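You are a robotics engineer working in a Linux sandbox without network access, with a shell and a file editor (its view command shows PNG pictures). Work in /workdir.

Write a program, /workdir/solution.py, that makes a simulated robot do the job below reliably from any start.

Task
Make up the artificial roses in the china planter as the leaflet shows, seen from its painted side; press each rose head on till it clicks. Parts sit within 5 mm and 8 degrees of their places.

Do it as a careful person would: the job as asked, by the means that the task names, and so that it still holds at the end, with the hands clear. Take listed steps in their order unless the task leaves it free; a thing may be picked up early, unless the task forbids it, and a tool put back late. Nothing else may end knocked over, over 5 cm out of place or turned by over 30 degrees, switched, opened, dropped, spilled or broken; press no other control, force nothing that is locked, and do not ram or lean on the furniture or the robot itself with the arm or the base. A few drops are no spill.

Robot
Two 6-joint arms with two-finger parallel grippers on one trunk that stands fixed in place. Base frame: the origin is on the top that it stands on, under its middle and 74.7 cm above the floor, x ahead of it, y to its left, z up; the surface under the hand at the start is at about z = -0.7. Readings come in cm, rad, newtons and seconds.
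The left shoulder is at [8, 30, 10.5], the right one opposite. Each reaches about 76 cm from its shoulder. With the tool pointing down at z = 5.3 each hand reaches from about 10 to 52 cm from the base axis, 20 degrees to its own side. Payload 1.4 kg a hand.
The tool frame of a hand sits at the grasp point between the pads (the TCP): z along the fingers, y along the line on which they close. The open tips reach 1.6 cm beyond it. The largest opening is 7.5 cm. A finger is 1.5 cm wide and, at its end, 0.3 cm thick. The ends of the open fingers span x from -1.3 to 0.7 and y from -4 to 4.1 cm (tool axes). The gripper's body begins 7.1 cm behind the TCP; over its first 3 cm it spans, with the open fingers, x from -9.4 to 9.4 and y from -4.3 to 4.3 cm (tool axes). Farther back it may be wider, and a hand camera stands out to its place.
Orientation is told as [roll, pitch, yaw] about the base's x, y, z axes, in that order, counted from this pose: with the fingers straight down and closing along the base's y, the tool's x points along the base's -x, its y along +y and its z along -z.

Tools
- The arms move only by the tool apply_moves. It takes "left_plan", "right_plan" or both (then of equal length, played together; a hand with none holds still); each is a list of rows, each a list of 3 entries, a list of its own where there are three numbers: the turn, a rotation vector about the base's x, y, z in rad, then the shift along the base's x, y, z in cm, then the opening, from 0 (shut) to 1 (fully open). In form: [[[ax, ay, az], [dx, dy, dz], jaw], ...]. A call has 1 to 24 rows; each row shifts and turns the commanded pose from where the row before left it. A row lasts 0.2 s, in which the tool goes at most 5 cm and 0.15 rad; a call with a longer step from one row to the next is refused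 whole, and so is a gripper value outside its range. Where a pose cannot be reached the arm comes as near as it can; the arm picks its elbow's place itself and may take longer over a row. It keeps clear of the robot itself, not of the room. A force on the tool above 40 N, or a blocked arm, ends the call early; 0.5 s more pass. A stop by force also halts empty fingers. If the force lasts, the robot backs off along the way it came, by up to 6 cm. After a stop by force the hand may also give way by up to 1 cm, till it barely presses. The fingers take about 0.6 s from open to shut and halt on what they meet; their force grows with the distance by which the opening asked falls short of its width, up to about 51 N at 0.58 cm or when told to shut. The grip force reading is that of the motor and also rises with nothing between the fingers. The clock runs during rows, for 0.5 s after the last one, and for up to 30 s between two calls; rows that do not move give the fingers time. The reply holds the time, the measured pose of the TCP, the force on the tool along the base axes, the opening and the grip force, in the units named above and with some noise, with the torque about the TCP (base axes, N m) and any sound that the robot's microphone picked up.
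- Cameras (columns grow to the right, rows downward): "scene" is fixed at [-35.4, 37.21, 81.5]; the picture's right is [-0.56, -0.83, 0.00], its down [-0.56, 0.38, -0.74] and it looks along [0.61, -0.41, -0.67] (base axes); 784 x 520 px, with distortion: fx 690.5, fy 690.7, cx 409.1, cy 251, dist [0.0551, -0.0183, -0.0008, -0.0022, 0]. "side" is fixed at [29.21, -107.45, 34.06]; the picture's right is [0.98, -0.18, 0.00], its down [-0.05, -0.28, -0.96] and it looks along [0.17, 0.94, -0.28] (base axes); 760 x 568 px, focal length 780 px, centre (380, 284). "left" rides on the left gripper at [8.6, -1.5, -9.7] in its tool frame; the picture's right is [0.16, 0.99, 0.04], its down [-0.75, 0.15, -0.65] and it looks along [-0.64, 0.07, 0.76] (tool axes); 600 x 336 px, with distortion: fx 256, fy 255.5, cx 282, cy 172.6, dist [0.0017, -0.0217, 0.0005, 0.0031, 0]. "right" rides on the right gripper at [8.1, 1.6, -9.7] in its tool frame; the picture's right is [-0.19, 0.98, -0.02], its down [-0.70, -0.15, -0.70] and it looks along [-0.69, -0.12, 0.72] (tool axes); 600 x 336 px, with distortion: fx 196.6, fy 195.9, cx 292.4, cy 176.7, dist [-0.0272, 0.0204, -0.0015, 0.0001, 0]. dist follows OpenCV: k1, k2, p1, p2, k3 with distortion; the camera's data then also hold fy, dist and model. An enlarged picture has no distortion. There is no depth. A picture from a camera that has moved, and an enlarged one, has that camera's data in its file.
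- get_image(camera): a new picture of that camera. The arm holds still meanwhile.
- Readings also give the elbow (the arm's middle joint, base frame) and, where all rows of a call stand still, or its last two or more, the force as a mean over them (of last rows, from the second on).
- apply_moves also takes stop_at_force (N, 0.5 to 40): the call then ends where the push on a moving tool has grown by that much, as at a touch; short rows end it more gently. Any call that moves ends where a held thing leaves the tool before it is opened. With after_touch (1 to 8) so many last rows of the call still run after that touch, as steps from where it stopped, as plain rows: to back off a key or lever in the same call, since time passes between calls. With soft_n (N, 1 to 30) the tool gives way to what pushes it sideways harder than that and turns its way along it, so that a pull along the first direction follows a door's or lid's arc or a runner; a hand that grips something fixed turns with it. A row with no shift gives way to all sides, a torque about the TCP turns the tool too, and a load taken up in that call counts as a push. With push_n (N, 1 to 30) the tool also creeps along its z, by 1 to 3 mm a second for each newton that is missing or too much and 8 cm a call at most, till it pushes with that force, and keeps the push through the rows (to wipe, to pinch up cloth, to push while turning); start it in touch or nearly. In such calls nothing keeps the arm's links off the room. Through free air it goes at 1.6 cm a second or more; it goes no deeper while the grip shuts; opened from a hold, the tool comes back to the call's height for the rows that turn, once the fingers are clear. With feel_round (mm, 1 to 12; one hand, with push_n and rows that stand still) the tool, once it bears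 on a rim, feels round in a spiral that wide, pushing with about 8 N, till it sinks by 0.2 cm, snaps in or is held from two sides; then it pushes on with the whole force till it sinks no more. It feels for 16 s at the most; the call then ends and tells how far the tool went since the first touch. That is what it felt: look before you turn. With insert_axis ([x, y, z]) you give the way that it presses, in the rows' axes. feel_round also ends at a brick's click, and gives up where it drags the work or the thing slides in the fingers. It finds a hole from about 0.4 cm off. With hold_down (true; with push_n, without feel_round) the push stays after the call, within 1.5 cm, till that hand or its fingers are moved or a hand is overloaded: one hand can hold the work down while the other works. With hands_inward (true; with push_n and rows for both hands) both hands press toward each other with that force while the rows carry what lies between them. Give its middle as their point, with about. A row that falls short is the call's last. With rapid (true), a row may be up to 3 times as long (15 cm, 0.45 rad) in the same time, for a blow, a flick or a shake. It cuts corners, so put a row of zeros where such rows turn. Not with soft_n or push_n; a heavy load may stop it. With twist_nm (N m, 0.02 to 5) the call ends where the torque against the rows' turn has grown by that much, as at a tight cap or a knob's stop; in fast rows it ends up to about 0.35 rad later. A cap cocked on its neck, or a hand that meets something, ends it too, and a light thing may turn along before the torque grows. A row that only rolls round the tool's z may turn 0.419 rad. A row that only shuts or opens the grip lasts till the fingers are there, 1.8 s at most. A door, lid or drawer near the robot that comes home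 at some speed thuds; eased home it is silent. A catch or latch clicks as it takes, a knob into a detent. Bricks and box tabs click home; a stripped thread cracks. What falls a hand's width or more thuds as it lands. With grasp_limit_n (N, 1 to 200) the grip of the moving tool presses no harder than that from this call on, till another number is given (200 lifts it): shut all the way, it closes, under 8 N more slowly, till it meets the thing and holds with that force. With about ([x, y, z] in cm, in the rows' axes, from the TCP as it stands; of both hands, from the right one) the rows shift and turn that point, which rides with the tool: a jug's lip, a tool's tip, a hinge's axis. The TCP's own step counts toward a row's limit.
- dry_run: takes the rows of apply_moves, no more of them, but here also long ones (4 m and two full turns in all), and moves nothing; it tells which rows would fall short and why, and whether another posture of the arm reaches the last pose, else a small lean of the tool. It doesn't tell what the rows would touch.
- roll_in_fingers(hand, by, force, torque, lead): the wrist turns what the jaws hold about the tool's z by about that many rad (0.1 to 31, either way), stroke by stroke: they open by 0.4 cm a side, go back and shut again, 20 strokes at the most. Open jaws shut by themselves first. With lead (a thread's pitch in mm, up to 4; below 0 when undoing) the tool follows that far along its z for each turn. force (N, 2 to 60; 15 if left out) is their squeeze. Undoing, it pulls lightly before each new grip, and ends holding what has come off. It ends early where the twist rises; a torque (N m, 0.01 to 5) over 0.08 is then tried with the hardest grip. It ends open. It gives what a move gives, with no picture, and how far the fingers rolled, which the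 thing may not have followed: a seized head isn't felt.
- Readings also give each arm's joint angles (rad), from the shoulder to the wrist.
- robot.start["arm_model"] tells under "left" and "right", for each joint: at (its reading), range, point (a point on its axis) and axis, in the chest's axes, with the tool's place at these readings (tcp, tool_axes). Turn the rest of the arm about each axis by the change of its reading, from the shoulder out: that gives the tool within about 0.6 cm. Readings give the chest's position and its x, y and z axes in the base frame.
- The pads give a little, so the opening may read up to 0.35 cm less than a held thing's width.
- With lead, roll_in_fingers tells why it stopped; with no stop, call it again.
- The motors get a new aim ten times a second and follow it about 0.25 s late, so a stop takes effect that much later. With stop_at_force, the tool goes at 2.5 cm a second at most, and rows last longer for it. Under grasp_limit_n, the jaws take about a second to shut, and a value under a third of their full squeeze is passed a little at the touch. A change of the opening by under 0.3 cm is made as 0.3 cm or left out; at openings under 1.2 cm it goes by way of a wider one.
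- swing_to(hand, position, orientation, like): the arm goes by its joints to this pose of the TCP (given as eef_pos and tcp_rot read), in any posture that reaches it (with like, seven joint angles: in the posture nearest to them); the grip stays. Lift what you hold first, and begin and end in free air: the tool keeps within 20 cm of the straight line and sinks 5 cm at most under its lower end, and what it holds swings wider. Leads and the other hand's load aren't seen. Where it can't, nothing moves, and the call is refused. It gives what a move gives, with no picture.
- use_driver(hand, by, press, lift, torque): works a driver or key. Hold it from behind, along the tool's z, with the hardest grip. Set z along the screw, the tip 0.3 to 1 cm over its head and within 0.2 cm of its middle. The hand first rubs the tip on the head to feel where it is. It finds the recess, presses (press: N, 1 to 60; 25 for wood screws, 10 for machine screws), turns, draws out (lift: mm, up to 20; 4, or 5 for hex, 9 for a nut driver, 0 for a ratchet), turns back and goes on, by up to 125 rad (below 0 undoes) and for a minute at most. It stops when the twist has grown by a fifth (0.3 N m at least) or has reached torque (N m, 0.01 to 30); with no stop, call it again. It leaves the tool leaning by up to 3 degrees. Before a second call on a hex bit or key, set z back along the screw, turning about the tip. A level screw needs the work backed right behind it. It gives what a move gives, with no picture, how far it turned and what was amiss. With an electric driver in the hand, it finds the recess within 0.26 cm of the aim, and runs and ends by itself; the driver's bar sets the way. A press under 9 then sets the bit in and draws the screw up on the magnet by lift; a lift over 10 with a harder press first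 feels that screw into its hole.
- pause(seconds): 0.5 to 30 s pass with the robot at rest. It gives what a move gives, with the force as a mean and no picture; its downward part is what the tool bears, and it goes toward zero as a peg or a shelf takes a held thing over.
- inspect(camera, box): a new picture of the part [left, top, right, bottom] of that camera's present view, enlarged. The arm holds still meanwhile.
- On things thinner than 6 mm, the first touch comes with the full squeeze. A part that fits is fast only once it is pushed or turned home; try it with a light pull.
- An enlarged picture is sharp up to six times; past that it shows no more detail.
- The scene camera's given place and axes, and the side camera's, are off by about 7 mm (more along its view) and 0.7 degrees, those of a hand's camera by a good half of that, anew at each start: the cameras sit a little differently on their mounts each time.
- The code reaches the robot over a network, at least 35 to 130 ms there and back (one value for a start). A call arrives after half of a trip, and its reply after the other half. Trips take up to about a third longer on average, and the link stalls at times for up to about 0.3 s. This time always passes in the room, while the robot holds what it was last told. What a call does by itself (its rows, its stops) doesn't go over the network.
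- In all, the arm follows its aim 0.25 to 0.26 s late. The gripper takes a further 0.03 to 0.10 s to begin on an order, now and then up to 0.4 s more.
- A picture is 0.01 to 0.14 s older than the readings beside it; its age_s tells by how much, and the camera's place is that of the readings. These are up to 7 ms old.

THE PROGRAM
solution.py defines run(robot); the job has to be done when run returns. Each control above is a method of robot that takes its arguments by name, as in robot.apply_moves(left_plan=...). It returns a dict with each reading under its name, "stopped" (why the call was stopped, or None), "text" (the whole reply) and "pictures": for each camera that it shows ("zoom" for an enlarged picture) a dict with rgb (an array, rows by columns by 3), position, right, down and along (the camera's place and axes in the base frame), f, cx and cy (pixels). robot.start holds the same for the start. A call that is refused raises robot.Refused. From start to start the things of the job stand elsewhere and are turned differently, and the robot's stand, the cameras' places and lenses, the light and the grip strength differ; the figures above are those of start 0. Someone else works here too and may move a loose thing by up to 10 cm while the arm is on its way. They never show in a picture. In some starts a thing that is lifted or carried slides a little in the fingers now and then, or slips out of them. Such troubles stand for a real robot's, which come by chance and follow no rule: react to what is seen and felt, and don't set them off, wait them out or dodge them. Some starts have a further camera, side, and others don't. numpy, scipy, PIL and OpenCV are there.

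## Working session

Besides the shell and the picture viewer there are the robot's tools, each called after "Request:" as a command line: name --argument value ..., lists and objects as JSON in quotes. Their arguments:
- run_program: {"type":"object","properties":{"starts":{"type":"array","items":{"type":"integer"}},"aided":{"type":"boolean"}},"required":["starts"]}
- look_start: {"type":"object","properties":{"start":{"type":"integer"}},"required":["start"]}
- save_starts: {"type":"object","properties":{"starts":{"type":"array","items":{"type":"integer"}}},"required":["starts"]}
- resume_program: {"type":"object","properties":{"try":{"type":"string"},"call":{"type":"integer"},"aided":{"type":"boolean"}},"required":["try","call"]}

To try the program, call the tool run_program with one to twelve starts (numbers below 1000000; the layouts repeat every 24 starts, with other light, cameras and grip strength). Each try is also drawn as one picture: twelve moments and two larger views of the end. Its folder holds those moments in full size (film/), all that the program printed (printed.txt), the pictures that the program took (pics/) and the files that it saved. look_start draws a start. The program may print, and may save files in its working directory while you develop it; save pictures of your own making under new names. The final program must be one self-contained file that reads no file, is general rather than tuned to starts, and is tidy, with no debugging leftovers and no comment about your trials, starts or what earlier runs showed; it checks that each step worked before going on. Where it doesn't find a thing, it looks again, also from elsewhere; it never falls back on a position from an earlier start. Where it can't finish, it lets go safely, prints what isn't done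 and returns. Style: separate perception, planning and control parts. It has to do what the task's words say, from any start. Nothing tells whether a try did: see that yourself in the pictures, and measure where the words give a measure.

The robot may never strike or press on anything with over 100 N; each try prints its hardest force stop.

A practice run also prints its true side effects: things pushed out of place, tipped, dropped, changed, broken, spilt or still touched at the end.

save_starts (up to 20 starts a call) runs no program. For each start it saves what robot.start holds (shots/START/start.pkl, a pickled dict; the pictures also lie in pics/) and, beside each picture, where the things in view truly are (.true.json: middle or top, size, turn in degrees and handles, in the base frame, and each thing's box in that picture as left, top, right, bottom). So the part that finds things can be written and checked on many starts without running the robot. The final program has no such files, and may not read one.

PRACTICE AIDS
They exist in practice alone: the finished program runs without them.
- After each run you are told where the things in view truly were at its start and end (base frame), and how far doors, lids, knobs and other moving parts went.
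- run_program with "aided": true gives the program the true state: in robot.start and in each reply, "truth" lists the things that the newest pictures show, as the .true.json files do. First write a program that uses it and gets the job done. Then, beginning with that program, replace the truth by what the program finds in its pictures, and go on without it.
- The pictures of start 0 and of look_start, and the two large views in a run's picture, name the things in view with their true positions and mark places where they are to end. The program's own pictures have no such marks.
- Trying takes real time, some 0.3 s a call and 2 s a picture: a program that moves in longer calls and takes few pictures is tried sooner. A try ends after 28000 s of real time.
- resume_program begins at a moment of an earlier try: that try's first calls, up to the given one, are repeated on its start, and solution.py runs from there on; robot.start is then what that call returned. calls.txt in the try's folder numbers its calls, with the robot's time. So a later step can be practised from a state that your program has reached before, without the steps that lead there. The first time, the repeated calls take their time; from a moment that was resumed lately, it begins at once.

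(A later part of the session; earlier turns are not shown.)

```bash
cd /workdir && ls src dev exp && wc -l src/* && cat src/75_skills.py
```

```text
dev:
L.py
aimdrift.py
ana4.py
ana4b.py
ask.py
b.sh
blk.py
build.py
calls.py
clean.py
close.py
det.py
ed.py
events.py
fake.py
fake2.py
feas.py
final.py
fit2.py
fit3.py
fiterr.py
fitkin.py
fitkin2.py
hook.py
leafgrip.py
leafyaw.py
lean.py
lean2.py
lean3.py
lean4.py
lib.py
match.py
mont.py
n.sh
off.py
perview.py
ref.png
ref.py
refpose.npy
rosefit.py
rosetilt.py
show.py
stiff.py
sum.py
tab.py
tab2.py
thread.py
world.py

exp:
base1.py
base2.py
blk.py
e1.py
e10.py
e11.py
e12.py
e2.py
e3.py
e4.py
e5.py
e6.py
e7.py
e8.py
e9.py
lg.py
r.py
roll.py
s1.py
s2.py
s3.py
sw.py
turn.py

src:
00_head.py
10_geom.py
12_body.py
15_kit.py
20_view.py
25_leaflet.py
30_colour.py
32_fit.py
34_survey.py
40_space.py
45_grasp.py
60_arm.py
65_station.py
70_inspect.py
75_skills.py
    27 src/00_head.py
   189 src/10_geom.py
    63 src/12_body.py
   175 src/15_kit.py
    76 src/20_view.py
   203 src/25_leaflet.py
    83 src/30_colour.py
   271 src/32_fit.py
   166 src/34_survey.py
   221 src/40_space.py
   413 src/45_grasp.py
   256 src/60_arm.py
   219 src/65_station.py
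   256 src/70_inspect.py
   411 src/75_skills.py
  3029 total


class Fitter:
    """The hand work: takes parts, sets them down, and puts them into their places."""

    GAP = 0.45          # height over its base at which a part is lined up

    def __init__(self, station, inspector):
        self.station, self.inspector = station, inspector

    def take(self, part, grasp, look=True):
        """Closes a hand on a part, as a rule after a last look at it."""
        if not np.isfinite(grasp.merit):
            raise Trouble(f"no hand can get at the {part.name}")
        station, arm, handling = self.station, grasp.arm, HANDLING[part.kind]
        note("take", part.name, grasp.merit, arm.hand, "tilt", np.arccos(-grasp.tool[2, 2]), grasp.tool[:3, 3], part.foot, None if grasp.spot is None else grasp.spot[:3, 3])
        if not station.other(arm).held:
            station.park(station.other(arm))
        station.move(arm, arm.chain.solve(backed(part.pose @ grasp.tool, handling.hover))[0])
        arm.set_opening(opening_for(part))
        if look:
            self.inspector.confirm(arm, part)
        tool = part.pose @ grasp.tool
        for share in (0.7, 0.3):
            arm.glide(backed(tool, share * handling.hover))
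            arm.settle(backed(tool, share * handling.hover)[:3, 3], across=0.2, height=0.4, tries=2)
        arm.settle(tool[:3, 3], across=0.1)
        miss = arm.pose[:3, 3] - tool[:3, 3]
        if length(miss) > 0.5:
            raise Trouble(f"the hand did not get to the {part.name}")
        arm.close_on(part)
        note("  grip", miss, arm.width, arm.force, arm.squeeze)
        if not arm.grips(part):
            raise Trouble(f"the fingers missed the {part.name}")
        closing = arm.pose[:3, 1]
        part.pose = shifted(tool @ inverse(grasp.tool), closing * (closing @ (arm.pose - tool)[:3, 3]))
        arm.hold(part)

    def lift(self, arm, height):
        """Raises a held part as far as the arm reaches. It is wiggled if it jams, and let go if that does not help."""
        part = arm.held
        for target in shifted(arm.pose, np.linspace(0, height, 2 + int(abs(height) / 2.5))[1:, None] * UP):
            if height > 0 and arm.chain.solve(target)[1] > -0.04:
                arm.glide(target)
                for radius in (1.2, 1.8):
                    if (target - arm.pose)[2, 3] > 1.3:
                        note("  wiggle", (arm.pose - target)[:3, 3], arm.force)
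                        arm.wiggle(radius)
                if (target - arm.pose)[2, 3] > 1.3:
                    arm.reset_aim()
                    self.let_go(arm, part)
                    raise Trouble(f"the {part.name} did not come up")

    def let_go(self, arm, part):
        """Opens the fingers and draws them back."""
        least = arm.width + 0.8 if arm.held else arm.jaw * FULL_OPENING
        arm.release()
        arm.set_opening(max(min(opening_for(part, RELEASE), arm.width + 2.4), least), rows=4)
        start = arm.pose
        for share in (0.4, 0.8):
            target = backed(start, share * HANDLING[part.kind].hover)
            if arm.chain.solve(target)[1] > -0.03:
                arm.glide(target)

    def carry(self, arm, routes, base=None):
        """Takes the held part to the start of the easiest of some routes. Gives that route's number."""
        station, part, tools = self.station, arm.held, routes @ inverse(arm.grip)
        space = station.space(arm, opening_for(part, RELEASE), [base], alone=True)
        q = arm.chain.solve(tools)[0]
        merit = place_comfort(space, part, routes, inverse(arm.grip)) - travel(q[:, 0], arm.joints) / 300
        best = int(merit.argmax())
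        note("  carry", merit[best], q[best, -1])
        if not np.isfinite(merit[best]):
            raise Trouble(f"the {part.name} cannot be placed as it is held")
        station.park(station.other(arm))
        station.move(arm, q[best, 0])
        arm.reserved = [q[best, -1], arm.chain.solve(backed(tools[best, -1], HANDLING[part.kind].hover))[0]]
        return best

    def set_down(self, arm, spot):
        """Leaves the held part on the table, in that pose or one that looks the same."""
        part = arm.held
        spots = (spot @ HANDLING[part.kind].spins)[:, None]
        spot = spots[self.carry(arm, shifted(spots, np.outer([4.0, 0.0], UP))), 0]
        arm.glide(shifted(spot, 1.5 * UP) @ inverse(arm.grip))
        for height in (0.9, 0.45, 0.1, -0.15):
            arm.settle(spot[:3, 3] + height * UP, arm.grip[:3, 3], 0.3, 0.1, 2)
            if part.foot[2] > spot[2, 3] + height + 0.25:
                break
        self.let_go(arm, part)
        if part.kind == "block":
            part.pose = toppled(part)

    def hand_over(self, grasp):
        """Holds a part out, and takes it with the other hand."""
        giver, part = grasp.arm, grasp.arm.held
        self.station.move(giver, giver.chain.solve(grasp.spot @ grasp.tool)[0])
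        if self.inspector.examine(part):
            giver.hold(part)
        self.take(part, grasp.taker)
        self.let_go(giver, part)

    def lower_block(self, arm, step):
        for _ in range(3):
            choice, before = self.carry(arm, step.routes(), step.base), step.base.foot - step.part.foot
            self.inspector.watch(arm, step)
            if length(step.base.foot - step.part.foot - before) < 2:
                break
        block, route = step.part, step.routes()[choice]
        corners = block.scale * block.shape.corners
        corner = apply(arm.grip, corners[apply(route[1], corners)[:, 2].argmin()])
        dip, *rest = route[1:] @ inverse(arm.grip)
        arm.glide(shifted(dip, 1.8 * UP))
        for height in (1.4, 0.0):
            arm.settle(apply(dip, corner) + height * UP, corner, 0.15, 0.2, 4)
        note("  dip", apply(arm.pose, corner) - apply(dip, corner), arm.force)
        if (apply(arm.pose, corner) - apply(dip, corner))[2] > 0.45:
            raise Trouble("the block's corner met the planter's rim")
        for tool in rest:
            arm.glide(tool)
            arm.settle(apply(tool, corner), corner, 0.5, 0.3, 1)
            note("  block", (arm.pose - tool)[:3, 3], arm.force)
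        for _ in range(5):
            if arm.force[2] > 6 or step.sunk > step.depth - 0.5:
                break
            arm.slide(-0.6 * UP, 0.3)
            note("  down", step.depth - step.sunk, arm.force)
        if step.sunk < step.depth - 1.6:
            raise Trouble("the block stuck in the planter")

    def line_up(self, arm, step):
        """Holds the part just over its base, in line with it."""
        for _ in range(4):
            goal = step.lined_up(-self.GAP)
            askew = length(rot_log((inverse(goal) @ step.part.pose)[:3, :3]))
            if askew > 0.3:
                raise Trouble(f"the {step.part.name} has turned in the fingers")
            if askew > 0.05 or length(goal[:3, 3] - step.part.foot) > 1:
                arm.glide(shifted(goal, 0.6 * UP) @ inverse(arm.grip))
            arm.settle(goal[:3, 3], arm.grip[:3, 3], 0.07)
            if not self.inspector.measure(arm, step):
                raise Trouble(f"the {step.part.name} was lost from sight")
            if step.offset < 0.15 and step.sunk < -0.1:
                return
        if step.offset > 0.6:
            raise Trouble(f"the {step.part.name} could not be brought over the {step.base.name}")

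    def enter(self, arm, step):
        """Tries the part's foot lightly on its base till it goes in, lining it up anew each time."""
        for _ in range(7):
            self.line_up(arm, step)
            foot, axis = arm.grip[:3, 3], step.base.axis
            arm.settle(step.mouth + 0.27 * axis, foot, 0.04, 0.12, 4)
            for depth in (0.3, 0.6):
                note("  enter", (step.part.foot - step.mouth + step.sunk * axis)[:2], step.sunk)
                arm.nudge(step.mouth - depth * axis - step.part.foot, foot)
                if step.sunk < depth - 0.24:
                    break
            else:
                return
            note("  MISS", step.sunk, step.offset, arm.force)
            arm.nudge((step.sunk + self.GAP) * axis, foot)
        raise Trouble(f"the {step.part.name} did not find the {step.base.name}")

    def sink(self, arm, step):
        """Lowers a stem or a leaf along its base's axis, in steps that each have to be reached."""
        for depth in np.linspace(step.sunk, step.depth - 0.12, 2 + int(abs(step.depth - step.sunk)))[1:]:
            inside = min(depth / 2, step.part.shape.bulk[0])
            arm.settle(step.mouth - (depth - inside) * step.base.axis, apply(arm.grip, UP * inside), 0.12, 0.2, 3)
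            note("  sink", depth, step.sunk, step.offset, arm.force)
            if step.sunk < depth - 0.3:
                break
        if step.sunk < 2.0:
            raise Trouble(f"the {step.part.name} stuck on the {step.base.name}")
        if self.inspector.measure(arm, step) and step.offset > 0.6:
            raise Trouble(f"the {step.part.name} went past the {step.base.name}")

    def straighten(self, arm, step):
        """Stands a stem plumb in its hole, by the part that is on it.

        A rose that has clicked tilts with it, and is taken a little past plumb to bring the stem's foot back too.
        """
        stem, plumb, pivot, sunk = step.base, self.station.plumb, step.pivot, step.sunk
        stem.pose = turned(stem.pose, rot_between(stem.axis, plumb), pivot if self.station.leans(stem) else stem.top)
        target = step.mouth - sunk * plumb
        if step.clicked:
            back = target - step.part.foot
            target = target + 0.35 * back / max(1.0, length(back) / 0.5)
            arm.set_opening(0.0, LIGHT_GRIP, 2)
            arm.glide(turned(arm.pose, rot_between(unit(step.part.foot - pivot), unit(target - pivot)), pivot))
            note("  back", back)
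        arm.settle(target, arm.grip[:3, 3], 0.08, 0.15, 3)
        note("  straight", step.part.foot - target, step.sunk, arm.force)

    def press(self, arm, step):
        """Presses a rose on, a little harder each time, till it clicks."""
        push, link = arm.presser(arm.grip[:3, 3]), self.station.link
        for force in np.arange(4.0, HARDEST_PRESS + 1, 3.5):
            if "snap" in link.sounds or "click" in link.sounds or step.sunk > step.depth + 0.8:
                break
            push(force, grasp_limit_n=float(np.clip(1.5 * force, HANDLING["rose"].force, 45)))
            note("  press", force, step.sunk, step.offset, arm.force, link.sounds)
        step.clicked = "snap" in link.sounds or "click" in link.sounds
        for share in (0.4, 0.0):
            push(share * force)
        if not step.clicked:
            raise Trouble(f"the {step.part.name} did not click")

    def set_right(self, step, angle):
        """Turns a stem with its leaf by an angle and stands it plumb, by the rose that is fast on it."""
        step.part.pose = step.seat
        grasp = GraspPlanner(self.station, step).turning(angle)
        self.take(step.part, grasp, look=False)
        arm, start, pivot = grasp.arm, grasp.arm.pose, step.part.foot
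        for share in np.linspace(0, 1, 1 + math.ceil((abs(angle) - 0.05) / 0.25))[1:]:
            arm.glide(turned(start, rot_z(share * angle), pivot))
        self.straighten(arm, step)
        self.let_go(arm, step.part)

    def place(self, arm, step):
        """Puts the held part into its place, and lets go of it."""
        kind, self.station.link.sounds = step.part.kind, ""
        if kind == "block":
            self.lower_block(arm, step)
        elif step.engaged:
            arm.glide(step.lined_up(step.sunk - 0.1) @ inverse(arm.grip))
        else:
            self.carry(arm, step.routes(), step.base)
            self.inspector.watch(arm, step)
            self.enter(arm, step)
        if kind == "rose":
            self.straighten(arm, step)
            self.press(arm, step)
        elif kind != "block":
            self.sink(arm, step)
        if step.base.kind == "stem":
            self.straighten(arm, step)
        self.let_go(arm, step.part)


class Job:
    """Takes the leaflet's steps in their order, checks each, and puts right what went wrong."""

    ATTEMPTS, REVIEWS = 12, 6
    TRIES_PER_GRASP = {"block": 1, "stem": 4, "leaf": 2, "rose": 2}

    def __init__(self, robot):
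        self.station, self.steps = Station(robot), []
        self.inspector = self.fitter = self.busy_with = None

    @property
    def holder(self):
        return next((arm for arm in self.station.arms if arm.held), None)

    def step_of(self, part):
        return next(step for step in self.steps if step.part is part)

    def prepare(self):
        station = self.station
        station.rise()
        leaflet = LeafletReader(station)
        leaflet.calibrate(7)
        self.inspector = Inspector(station, leaflet)
        self.fitter = Fitter(station, self.inspector)
        leaflet.calibrate(4)
        self.inspector.take_stock()
        self.steps = plan_steps(station.parts, leaflet.colours())

    def assemble(self):
        for step in self.steps:
            if not step.done:
                self.take_step(step)

    def review(self):
        """Looks at the leafy stems once more, since pressing a rose on may turn or tilt them, and sets them right."""
        for rounds_left in range(self.REVIEWS, -1, -1):
            askew = [step for step in self.steps if step.part.kind == "leaf" and self.inspector.is_askew(step)]
            if not askew:
                return
            if not rounds_left:
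                raise Trouble(f"a {askew[0].base.name} stays a little askew")
            for leaf in askew:
                rose = next(step for step in self.steps if step.base is leaf.base and step.clicked)
                try:
                    self.fitter.set_right(rose, -leaf.twist)
                except Trouble as raised:
                    note("TROUBLE", raised)
                    self.clear_hands(rose.part)

    def take_step(self, step):
        """Tries a step till its part is seen to sit in its place."""
        trouble, failures, self.busy_with = None, 0, step.part
        for _ in range(self.ATTEMPTS):
            try:
                if trouble:
                    self.recover(step, failures)
                trouble = None
                if self.holder or not step.seated:
                    self.attempt(step)
                if step.seated:
                    step.done = True
                    return
            except Trouble as raised:
                note("TROUBLE", raised)
                trouble, failures = raised, failures + 1
            finally:
                for arm in self.station.arms:
                    arm.reserved = []
        raise trouble or Trouble(f"the {step.part.name} would not stay in its place")

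    def attempt(self, step):
        """Puts the step's part in its place, or at least where it is better to be had."""
        arm = self.holder or self.fetch(step)
        if arm:
            self.fitter.place(arm, step)
            self.inspector.check(step)

    def fetch(self, step):
        """Takes the step's part and gives the arm that holds it, or None if a part had to be moved first."""
        station, part = self.station, step.part
        later = self.steps[self.steps.index(step):]
        for k, other in enumerate(later):
            if k and other.part.kind in ("leaf", "rose") and part.kind != "block":
                planner = GraspPlanner(station, other, [each.preview() for each in later[:k]])
                grasp = planner.detour() if planner.shut_in() else Grasp()
                if grasp.merit > CRAMPED:
                    return self.relay(other.part, grasp)
        grasp = GraspPlanner(station, step).choose()
        for twin in [other.part for other in later[1:] if other.part.name == part.name and not step.engaged]:
            part.pose, twin.pose = twin.pose, part.pose
            other = GraspPlanner(station, step).direct()
            if other.merit > grasp.merit:
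                grasp = other
            else:
                part.pose, twin.pose = twin.pose, part.pose
        if grasp.spot is not None:
            return self.relay(part, grasp)
        self.busy_with = part
        self.fitter.take(part, grasp)
        if part.kind == "block":
            station.bare_spots += list(part.at(grid(HOLES[1:4], [0], [0])))
        if part.kind == "block" or not step.engaged:
            self.fitter.lift(grasp.arm, HANDLING[part.kind].lift + step.sunk * step.engaged)
        return grasp.arm

    def relay(self, part, grasp):
        """Moves a part to a better spot on the table, or into the other hand. Gives the arm that can go on with it."""
        self.busy_with = part
        self.fitter.take(part, grasp)
        self.fitter.lift(grasp.arm, HANDLING[part.kind].lift)
        if grasp.taker is None:
            self.fitter.set_down(grasp.arm, grasp.spot)
        else:
            self.fitter.hand_over(grasp)
            if grasp.taker.merit > -4:
                return grasp.taker.arm
            self.put_away(grasp.taker.arm)
        self.inspector.locate(part)
        return None

    def clear_hands(self, part):
        """Draws back a hand that is empty in a tight spot, or that holds a rose which has clicked."""
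        for arm in self.station.arms:
            arm.reset_aim()
            wedged = not arm.held and self.station.space(arm).clearance(arm.joints)[0] < 0.5
            if wedged or (arm.held and self.step_of(part).clicked):
                self.fitter.let_go(arm, part)

    def recover(self, step, failures):
        """Gets the hands clear after trouble, and looks where things are."""
        self.clear_hands(self.busy_with)
        station, arm, part = self.station, self.holder, self.busy_with
        if arm:
            self.fitter.lift(arm, 3.5 + (step.sunk if step.offset < 3 else station.floor + 1.5 - part.foot[2]))
            if failures % self.TRIES_PER_GRASP[part.kind] == 0 or part is not step.part or part.axis[2] < 0.5:
                self.put_away(arm)
        if step.base.kind == "stem":
            step.base.pose = self.step_of(step.base).seat
        if not self.holder:
            self.inspector.retrace(self.step_of(part))
        if failures % 2 == 0 or part.kind == "block":
            self.inspector.track(step.planter, [each.part for each in self.steps if each.done])

    def put_away(self, arm):
        """Sets the held part down on a free spot."""
        planner = GraspPlanner(self.station, self.step_of(arm.held))
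        self.fitter.set_down(arm, planner.parking(arm, inverse(arm.grip)))

    def finish(self):
        """Puts down what is held, takes the hands clear, and tells what is left undone."""
        for arm in sorted(self.station.arms, key=lambda arm: not arm.held) * 2:
            try:
                if arm.held:
                    self.put_away(arm)
                self.station.park(arm)
            except Trouble as trouble:
                print(f"While clearing away: {trouble}")
        for step in self.steps:
            if not step.done:
                print(f"Not done: the {step.part.name} is not in its place")


def run(robot):
    job = Job(robot)
    try:
        job.prepare()
        job.assemble()
        job.review()
    except Trouble as trouble:
        print(f"The roses are not made up: {trouble}")
    job.finish()
```

```bash
cd /workdir && cat src/45_grasp.py
```

```text
# ---- Grasps, and the routes by which the parts go into their places ----

class Handling:
    """How a kind of part is handled.

    The fingers open by play beyond its width, and hold it when they close to between least and most. The hand
    comes in from hover cm behind, and lifts the part by lift. The part looks the same after any of its spins.
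    """

    def __init__(self, width, least, most, play, force, hover, lift, spins):
        self.width, self.least, self.most, self.play = width, least, most, play
        self.force, self.hover, self.lift = force, hover, lift
        self.spins = pose(rot_z(np.linspace(0, 2 * math.pi, spins, endpoint=False)))


HANDLING = {"block": Handling(5.1, 4.0, 6.6, play=2.0, force=40, hover=4.5, lift=4.0, spins=2),
            "stem": Handling(0.66, 0.12, 1.35, play=1.9, force=20, hover=6.0, lift=4.5, spins=24),
            "leaf": Handling(1.27, 0.4, 1.95, play=1.3, force=4, hover=4.0, lift=4.0, spins=2),
            "rose": Handling(4.7, 0.6, 5.4, play=1.6, force=20, hover=4.5, lift=4.0, spins=24)}
HARDEST_PRESS, LIGHT_GRIP = 32.0, 3.0
APPROACHES = 2.5, 1.1   # heights over its base at which a part is first looked at: as a rule, and at long reach
CRAMPED = -15.0         # merit of a grasp that is only a last resort
TIPPING = 0.45          # lean from which the block drops upright
RELEASE = 0.65          # share of their play that the fingers open to let go


def opening_for(part, share=1.0):
    handling = HANDLING[part.kind]
    width = BLOCK[2] if part.kind == "block" and abs(part.axis[2]) < 0.7 else handling.width
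    return min(width * part.scale + share * handling.play, FULL_OPENING)


def grasp_styles(part):
    """Ways to hold a part: the tool's poses in its frame, their merits, and which are fit to assemble it with."""
    if part.kind == "block":
        styles = grid(np.arange(-0.45, 0.56, 0.1), [0], [0], np.linspace(-4, 4, 5), [BLOCK[2] - 0.35], [0])
        tilt, turn, lean, x, z, depth = styles.T
        merit = -np.abs(tilt - 0.15) - 0.25 * np.abs(x)
    elif part.kind == "leaf":
        tilts = np.arange(-0.3, 0.71, 0.1)
        styles = np.vstack([grid(tilts, np.linspace(-0.6, 0.6, 7), [0], [0], [1.25], [0.9]),
                            grid(tilts[5:], [-1.45, -1.15, -0.85, 0.85, 1.15, 1.45], [0], [0], [1.7], [0.9]),
                            grid(tilts[2::2], [-0.5, 0, 0.5], [-0.55, -0.3, 0.3, 0.55], [0], [1.15, 1.5], [0.9])])
        tilt, turn, lean, x, z, depth = styles.T
        merit = -np.abs(tilt - 0.45) - np.minimum(3 * turn ** 4, 1.2) - 2.6 * z * np.abs(lean)
    elif part.kind == "rose":
        styles = grid(np.r_[np.arange(-0.45, 0.85, 0.075), 1.0, 1.2, 1.4, 1.6, 1.8], [0], [0], [0], [2.15], [0.5])
        tilt, turn, lean, x, z, depth = styles.T
        merit = -3 * np.abs(tilt - 0.6)
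    else:
        height = STEM_HEIGHT[part.name]
        levels = np.arange(8.0, min(height - 1.1, 14.5), 1.2)
        styles = np.vstack([grid(np.arange(0.1, 1.15, 0.13), [0], [0], [0], levels, [0.4]),
                            grid([1.1, 1.25, 1.4], [0], [0], [0], levels, [1.3])])
        styles = styles[(height - styles[:, 4]) * part.scale * np.cos(styles[:, 0]) < 6.0]
        tilt, turn, lean, x, z, depth = styles.T
        merit = -0.15 * np.clip(z * part.scale + 14 * tilt - 18, 0, 4) - 0.4 * np.abs(tilt - 0.45) - (depth > 1)
    return styled_tools(part, styles), merit, (lean == 0) & (np.abs(turn) < 0.7) & ((tilt < 0.9) | (part.kind == "stem"))


def passing_styles(part):
    """The tool's poses for a hand that holds a part out by its foot, and for the hand that takes it over."""
    if part.kind == "stem":
        styles = (grid(np.outer([1, -1], np.arange(1.1, 2.2, 0.2)).ravel(), [0], [0], [0], [1.5, 3.0], [1.3]),
                  grid([0.3, 0.5, 0.7], [0], [0], [0], [STEM_HEIGHT[part.name] / 2 + 3.5], [0.4]))
    elif part.kind == "leaf":
        styles = (grid(np.arange(-0.3, 0.7, 0.15), [0], [math.pi], [0], [-0.15], [0.9]),
                  grid([0.1, 0.25], [0], [0], [0], [1.8], [0.9]))
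    else:
        styles = (grid(np.arange(-0.3, 0.7, 0.15), [0], [math.pi], [0], [0.3], [0.9]),
                  grid([0.3, 0.45, 0.6], [0], [0], [0], [2.15], [0.5]))
    return [styled_tools(part, each) for each in styles]


def styled_tools(part, styles):
    """Tool poses from rows of tilt, turn, lean, the pinched point's x and z, and its depth beyond the TCP."""
    tilt, turn, lean, x, z, depth = styles.T
    R = rot_x(lean) @ tool_rotation(turn, tilt)
    return pose(R, part.scale * np.c_[x, 0 * x, z] - depth[:, None] * R[:, :, 2])


def backed(tool, distance):
    return tool @ pose(position=(0, 0, -distance))


def block_routes(planter):
    """The block dips a corner into the planter, feels for the end wall and levels out, then for the side wall."""
    steps = np.array([[0.1, 0.3, 1.2, 0.6, 3.0], [0.1, 0.3, 1.2, 0.6, -0.7], [0.1, 0.3, -0.5, 0.6, -0.9],
                      [0.0, 0.3, -0.7, 0.6, -1.0], [0.0, 0.3, -0.2, -0.2, -1.0], [0.0, 0.0, 0.0, -0.6, -1.3],
                      [0.0, 0.0, 0.0, -0.3, -2.4], [0.0, 0.0, 0.0, 0.0, -3.6]])
    pitch, roll, short_x, short_y, height = steps.T
    routes = []
    for end, side in grid([1, -1], [1, -1]):
        corner = planter.scale * BLOCK / 2 * [end, side, 0] + 0.7 * UP
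        R = rot_y(end * pitch) @ rot_x(-side * roll)
        places = corner + np.c_[-end * short_x, -side * short_y, height + planter.scale * PLANTER[2]]
        routes += [planter.pose @ pose(R, places - R @ corner) @ spin for spin in HANDLING["block"].spins]
    return np.array(routes)


class Step:
    """One part going into or onto its base, at a place along the planter."""

    DEPTHS = {"block": PLANTER[2] - PLANTER_FLOOR, "stem": BLOCK[2], "leaf": COLLAR_DEPTH + 0.15,
              "rose": SOCKET_DEPTH}

    def __init__(self, part, base, planter, along=0.0):
        self.part, self.base, self.planter, self.along = part, base, planter, along
        self.clicked = self.done = False

    @property
    def depth(self):
        return self.DEPTHS[self.part.kind] * self.part.scale

    @property
    def mouth(self):
        """Where the part's foot meets the base."""
        if self.part.kind != "stem":
            return self.base.top
        holes = self.base.at(grid(HOLES, [0], [BLOCK[2]]))
        return holes[length(holes - self.planter.at((self.along, 0, 0))).argmin()]

    @property
    def pivot(self):
        """The point about which a stem that is the base rocks in its hole."""
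        return self.base.at(UP * BLOCK[2] / 2)

    @property
    def upright(self):
        return rot_z(bearing(self.planter.pose[:3, 0]) + math.pi / 2 * (self.part.kind == "leaf"))

    @property
    def seat(self):
        return pose(rot_between(UP, self.base.axis) @ self.upright, self.mouth - self.depth * self.base.axis)

    @property
    def sunk(self):
        """How far the part's foot is below the mouth."""
        return (self.mouth - self.part.foot) @ self.base.axis

    @property
    def offset(self):
        """How far the part's foot is beside the line along which it goes in."""
        return length(self.mouth - self.sunk * self.base.axis - self.part.foot)

    @property
    def twist(self):
        if self.part.kind not in ("block", "leaf"):
            return 0.0
        return wrap(bearing(self.upright.T @ self.part.pose[:3, 0]), math.pi)

    @property
    def engaged(self):
        return self.offset < 0.9 and -0.2 < self.sunk < self.depth + 1 and self.part.axis[2] > 0.9

    @property
    def seated(self):
        return (self.engaged and self.sunk > self.depth - 0.45 and abs(self.twist) < 0.085
                and (self.clicked or self.part.kind != "rose"))

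    def lined_up(self, depth):
        """The pose nearest to the part's own in which it is in line with its base, its foot at that depth."""
        R = rot_z(-self.twist) @ self.part.pose[:3, :3]
        return pose(rot_between(R[:, 2], self.base.axis) @ R, self.mouth - depth * self.base.axis)

    def routes(self):
        """Each way to the seat, as a run of the part's poses."""
        if self.part.kind == "block":
            return block_routes(self.base)
        seats = (self.seat @ HANDLING[self.part.kind].spins)[:, None]
        return np.vstack([shifted(seats, np.outer([self.depth + over, self.depth, 0], self.base.axis))
                          for over in APPROACHES])

    def preview(self):
        """A stand-in for the part where it will be in the end."""
        height = PLANTER_FLOOR
        if self.base.kind == "stem":
            height += STEM_HEIGHT[self.base.name] - self.DEPTHS[self.part.kind]
        return Part(self.part.name, pose(self.upright, self.planter.at((self.along, 0, height))), self.part.scale)


def plan_steps(parts, colours):
    """The leaflet's steps. The planter's x axis runs from left to right as seen from its painted side."""
    planter, block, *loose = parts

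    def take(name):
        return loose.pop([part.name for part in loose].index(name))

    stems = [take(name) for name in STEM_ROW]
    return ([Step(block, planter, planter)]
            + [Step(stems[k], block, planter, HOLES[k]) for k in (2, 1, 3, 0, 4)]
            + [Step(take("leaf"), stems[k], planter, HOLES[k]) for k in (1, 3, 2)]
            + [Step(take(colours[k] + " rose"), stems[k], planter, HOLES[k]) for k in (0, 4, 1, 3, 2)])


def comfort(space, tools):
    """How well an arm gets through runs of tool poses: below CRAMPED barely, minus infinity not at all."""
    q, room = space.chain.solve(tools)
    room = room.min(-1)
    merit, kept = np.full(room.shape, -np.inf), room > -0.035
    if kept.any():
        q, room = q[kept], room[kept]
        gap, under, _ = np.hstack([space.gaps(batch.reshape(-1, 6)) for batch in np.array_split(q, 1 + len(q) // 200)])
        gap = np.minimum(gap, 5 * (under + 0.35)).reshape(len(q), -1).min(1)
        strain = 0.05 / np.maximum(room, 0.01) + 0.6 / np.maximum(gap + 0.2, 0.1)
        strain -= 100 * np.minimum(room, 0) + 40 * np.minimum(gap + 0.1, 0)
        strain += 0.15 * (q[:, -1, 4:] ** 2).sum(1) + 3 * np.maximum(np.abs(q[..., 4]).max(1) - 0.9, 0)
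        strain += 1.5 * np.maximum(1.15 - q[:, -1, 2], 0)
        merit[kept] = np.where(gap > -0.5, CRAMPED * ((gap < 0.1) | (room < 0.035)) - strain, -np.inf)
    return merit


def pick_comfort(space, part, tools):
    """A rose may roll, and is best taken with the fingers closing on a level line."""
    handling = HANDLING[part.kind]
    run = [backed(tools, share * handling.hover) for share in (1, 0.5)] + [shifted(tools, handling.lift * UP), tools]
    return comfort(space, np.stack(run, -3)) - 4 * np.abs(tools[..., 2, 1]) * (part.kind == "rose")


def place_comfort(space, part, routes, grips):
    """The hand's camera should see where the part goes in, and a rose's route has to leave the wrist room to press."""
    tools = routes @ grips
    away = [backed(tools[..., -1:, :, :], share * HANDLING[part.kind].hover) for share in (0.4, 0.8)]
    merit = comfort(space, np.concatenate([*away, tools], -3))
    sight = np.linspace(routes[:, 1, :3, 3], (tools[..., 1, :, :] @ space.mount)[..., :3, 3], 14)[2:]
    merit -= 1.5 * np.clip(1.2 - space.distance(sight).min(0), 0, 1.2)
    merit -= routes[0, 0, 2, 3] - routes[:, 0, 2, 3]
    if part.kind == "rose":
        q = space.chain.solve(tools[..., -1, :, :])[0]
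        links = space.chain.links(q)
        lever = np.cross(links[3][..., :3, 1], links[-1][..., :3, 3] - links[3][..., :3, 3])[..., 2]
        pressed = q[..., 3] - lever * HARDEST_PRESS / 100 / JOINT_STIFFNESS[3]
        merit -= 8 * np.maximum(pressed - space.chain.high[3], 0)
    return merit


class Grasp:
    """An arm and the tool's pose in the part's frame.

    With a spot, the part is only to be moved there; a taker is the grasp that takes it over at that spot.
    """

    def __init__(self, merit=-np.inf, arm=None, tool=None, spot=None, taker=None):
        self.merit, self.arm, self.tool, self.spot, self.taker = merit, arm, tool, spot, taker


class GraspPlanner:
    """Chooses the arm and grasp for a step, and a place to set the part down on the way if that is needed.

    coming are parts that will stand in the planter by the time that the step is taken.
    """

    def __init__(self, station, step, coming=()):
        self.station, self.step, self.part, self.coming = station, step, step.part, coming
        self.spins, without = HANDLING[step.part.kind].spins, [step.part, step.base] if step.engaged else [step.part]
        self.grips, self.merit, self.proper = grasp_styles(step.part)
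        self.now, self.then = ({arm: station.space(arm, opening_for(step.part), without, True, extra)
                                for arm in station.arms} for extra in ((), coming))
        for space in (*self.now.values(), *self.then.values()):
            space.floor = min(station.floor, self.part.at(self.part.shape.corners)[:, 2].min() + 0.1)

    def placing(self, arm, grips):
        """The merit of each grip for putting the part in its place."""
        step, routes = self.step, self.step.routes()
        if self.coming:
            routes = step.preview().pose @ inverse(step.seat) @ routes
        space = self.station.space(arm, opening_for(self.part, RELEASE), [self.part, step.base], True,
                                   [part for part in self.coming if length((part.foot - routes[0, -1, :3, 3])[:2]) > 1])
        return place_comfort(space, self.part, routes, grips[:, None, None]).max(1)

    def onward(self):
        """For each arm, the merit of each style of grasp for assembling the part."""
        merits = {arm: np.where(self.proper, self.merit, -np.inf) for arm in self.station.arms}
        for arm, merit in merits.items():
            merit[self.proper] += self.placing(arm, self.grips[self.proper])
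        return merits

    def reach(self, arm, places, count):
        """For each place of the part, the best of the count best styles there: total merit and tool pose."""
        styles = np.argsort(-self.onward[arm])[:count]
        grasps = (self.spins @ self.grips[styles, None]).reshape(-1, 4, 4)
        totals = pick_comfort(self.then[arm], self.part, places[:, None] @ grasps)
        totals += np.repeat(self.onward[arm][styles], len(self.spins))
        return totals.max(1), grasps[totals.argmax(1)]

    def shut_in(self):
        """Whether no hand will get at the part by then."""
        tools = self.part.pose @ self.spins @ self.grips[:, None]
        return max(pick_comfort(space, self.part, tools).max() for space in self.then.values()) < -1.8

    def direct(self):
        """The best grasp for taking the part straight to its seat."""
        plans = [(*self.reach(arm, self.part.pose[None], 99), arm) for arm in self.station.arms]
        merit, tool, arm = max(plans, key=lambda plan: plan[0][0])
        return Grasp(merit[0], arm, tool[0])

    def free_spots(self, rest, count):
        """Poses in which the part, turned by rest, could be left on the table, and a merit for those known to be bare."""
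        station, part = self.station, self.part
        points = np.vstack([RANDOM.uniform([12, -45, 0], [55, 45, 0], (count, 3)), *station.bare_spots * 8])
        spots = pose(rot_z(RANDOM.uniform(-math.pi, math.pi, len(points))), points * [1, 1, 0] + station.floor * UP)
        lowest = np.r_[rest[:2, 2] * part.shape.bulk[0], (part.shape.corners @ rest[2]).min() - 0.5 * (part.kind == "stem")]
        spots, balls = spots @ pose(rest, -part.scale * lowest), part.balls()
        centres = apply(spots, balls[:, :3])
        to_robot = np.min([length(centres - ball[:3]) - ball[3] for ball in STAND_BALLS], axis=0)
        gap = (np.minimum(self.then[station.arms[0]].distance(centres), to_robot - 2.0) - balls[:, 3]).min(1)
        free = (gap > 2.0) & within(station.table, points, 8.0)
        return spots[free], 0.5 * (np.arange(len(points)) >= count)[free] - 0.5

    def parking(self, arm, tool):
        """The best spot for leaving the part with that grip on it: flat if the hand can, else at a slant."""
        flats = (np.array(FLAT_POSES[self.part.kind])[:, None] @ self.spins[:, :3, :3]).reshape(-1, 3, 3)
        flat = flats[(flats @ tool[:3, 2])[:, 2].argmin()]
        best = -np.inf, None
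        for slant in (0.0, 0.3, 0.6, 0.9):
            spots, merit = self.free_spots(rot_exp(slant * rot_log(rot_between(flat @ tool[:3, 2], -UP))) @ flat, 400)
            merit += pick_comfort(self.now[arm], self.part, spots @ tool) - 10 * slant
            if merit.max() >= best[0]:
                best = merit.max(), spots[merit.argmax()]
        return best[1]

    def detour(self):
        """The best grasp for moving the part to a spot from which it can be taken to its seat."""
        spots, worth = self.free_spots(FLAT_POSES[self.part.kind][0], 260)
        worth += np.max([self.reach(arm, spots, max(24 // len(self.spins), 2))[0] for arm in self.now], axis=0)
        order, best = np.argsort(-worth)[:60], Grasp()
        for arm, space in self.now.items():
            grasps = self.spins @ self.grips[:, None]
            picks = pick_comfort(space, self.part, self.part.pose @ grasps) + 0.5 * self.merit[:, None]
            for style in np.argsort(-picks.max(1))[:5]:
                downs = pick_comfort(space, self.part, spots[order, None] @ grasps[style]).max(1)
                totals = worth[order] + picks[style].max() + 0.5 * downs - 0.4
                if totals.max() > best.merit:
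                    best = Grasp(totals.max(), arm, grasps[style, picks[style].argmax()], spots[order[totals.argmax()]])
        return best

    def handover(self, giver):
        """The best grasp for holding the part out to the other hand, which can then turn it upright."""
        part, taker = self.part, self.station.other(giver)
        gives, takes = passing_styles(part)
        gives = (self.spins @ gives[:, None]).reshape(-1, 4, 4)
        picks = pick_comfort(self.now[giver], part, part.pose @ gives)
        give, spins = gives[picks.argmax()], self.spins[::max(len(self.spins) // 6, 1)]
        onward = np.repeat(np.maximum(self.placing(taker, takes), -5.0), len(spins))
        takes = (spins @ takes[:, None]).reshape(-1, 4, 4)
        spots = pose(Rotation.random(3000, RANDOM).as_matrix(), RANDOM.uniform([20, -15, 22], [45, 15, 36], (3000, 3)))
        offers = picks.max() + pick_comfort(self.now[giver], part, spots @ give)
        offers[self.now[giver].distance(spots[:, :3, 3]) < 2 * part.shape.bulk[0] + 7] -= 5
        order = np.argsort(-offers)[:400]
        totals = offers[order, None] + pick_comfort(self.now[taker], part, spots[order, None] @ takes) + onward
        best = Grasp()
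        for k in np.argsort(-totals.max(1))[:60]:
            spot, style = spots[order[k]], totals[k].argmax()
            giver.reserved = [giver.chain.solve(spot @ give)[0]]
            space = self.station.space(taker, opening_for(part), [part], True)
            merit = offers[order[k]] + onward[style] + pick_comfort(space, part, (spot @ takes[style])[None])[0]
            if merit > best.merit:
                best = Grasp(merit, giver, give, spot, Grasp(onward[style], taker, takes[style]))
        giver.reserved = []
        return best

    def rescue(self, arm):
        """The best grasp for just getting the part away from where it lies, even if that brushes other loose parts."""
        station, part = self.station, self.part
        loose = [other for other in station.parts[2:] if is_lying(other, station.floor)]
        grasps = (self.spins @ np.vstack([self.grips, passing_styles(part)[0]])[:, None]).reshape(-1, 4, 4)
        clear, brushing = (pick_comfort(space, part, part.pose @ grasps)
                           for space in (self.now[arm], station.space(arm, opening_for(part), [part, *loose], True)))
        picks = np.maximum(clear, brushing + CRAMPED)
        return Grasp(CRAMPED + picks.max(), arm, grasps[picks.argmax()], self.parking(arm, grasps[picks.argmax()]))

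    def turning(self, angle):
        """The best grasp for turning the part about its axis where it is."""
        grasps = (self.spins @ self.grips[:, None]).reshape(-1, 4, 4)
        tools = self.part.pose @ pose(rot_z(np.linspace(0, angle, 4)))[:, None] @ grasps
        merits = {arm: pick_comfort(space, self.part, tools).min(0) for arm, space in self.now.items()}
        arm = max(merits, key=lambda arm: merits[arm].max())
        return Grasp(merits[arm].max(), arm, grasps[merits[arm].argmax()])

    def righting(self):
        """The best grasp for tipping a block that has fallen on its side, so that it drops upright."""
        block, best, side = self.part, Grasp(), np.sign(self.part.pose[2, 1])
        lying = pose(rot_x(-side * math.pi / 2), block.scale * np.r_[0, side * (BLOCK[1] / 2 - BLOCK[2]), BLOCK[2] / 2])
        grasps = lying @ (self.spins @ self.grips[:, None]).reshape(-1, 4, 4)
        spots, worth = self.free_spots(rot_x(side * TIPPING), 1200)
        uprights = pose(rot_z(bearing(spots[:, :3, 0])), spots[:, :3, 3] * [1, 1, 0] + self.station.floor * UP)
        worth += np.max([self.reach(arm, uprights, 12)[0] for arm in self.now], axis=0)
        for arm, space in self.now.items():
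            totals = pick_comfort(space, block, block.pose @ grasps) + np.repeat(self.merit, len(self.spins))
            totals = totals + pick_comfort(space, block, spots[:, None] @ grasps) + worth[:, None]
            if totals.max(initial=-np.inf) > best.merit:
                spot, grasp = np.unravel_index(totals.argmax(), totals.shape)
                best = Grasp(totals.max(), arm, grasps[grasp], spots[spot])
        return best

    def choose(self):
        """The best way to go on. Moving the part first can only help as far as picking it up is what is hard."""
        if self.part.kind == "block" and self.part.axis[2] < 0.7:
            return self.righting()
        grasps, kind = [self.direct()], self.part.kind
        placing = max(merit.max() for merit in self.onward.values())
        if not self.step.engaged:
            if grasps[0].merit < min(placing - 1.2, -2.3) and kind != "stem":
                grasps.append(self.detour())
            if all(grasp.merit < placing + CRAMPED for grasp in grasps) and kind != "block":
                ways = [self.handover, self.rescue] if is_lying(self.part, self.station.floor) else [self.handover]
                for grasp in [way(arm) for way in ways for arm in self.station.arms]:
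                    grasp.merit += placing
                    grasps.append(grasp)
        return max(grasps, key=lambda grasp: grasp.merit)
```

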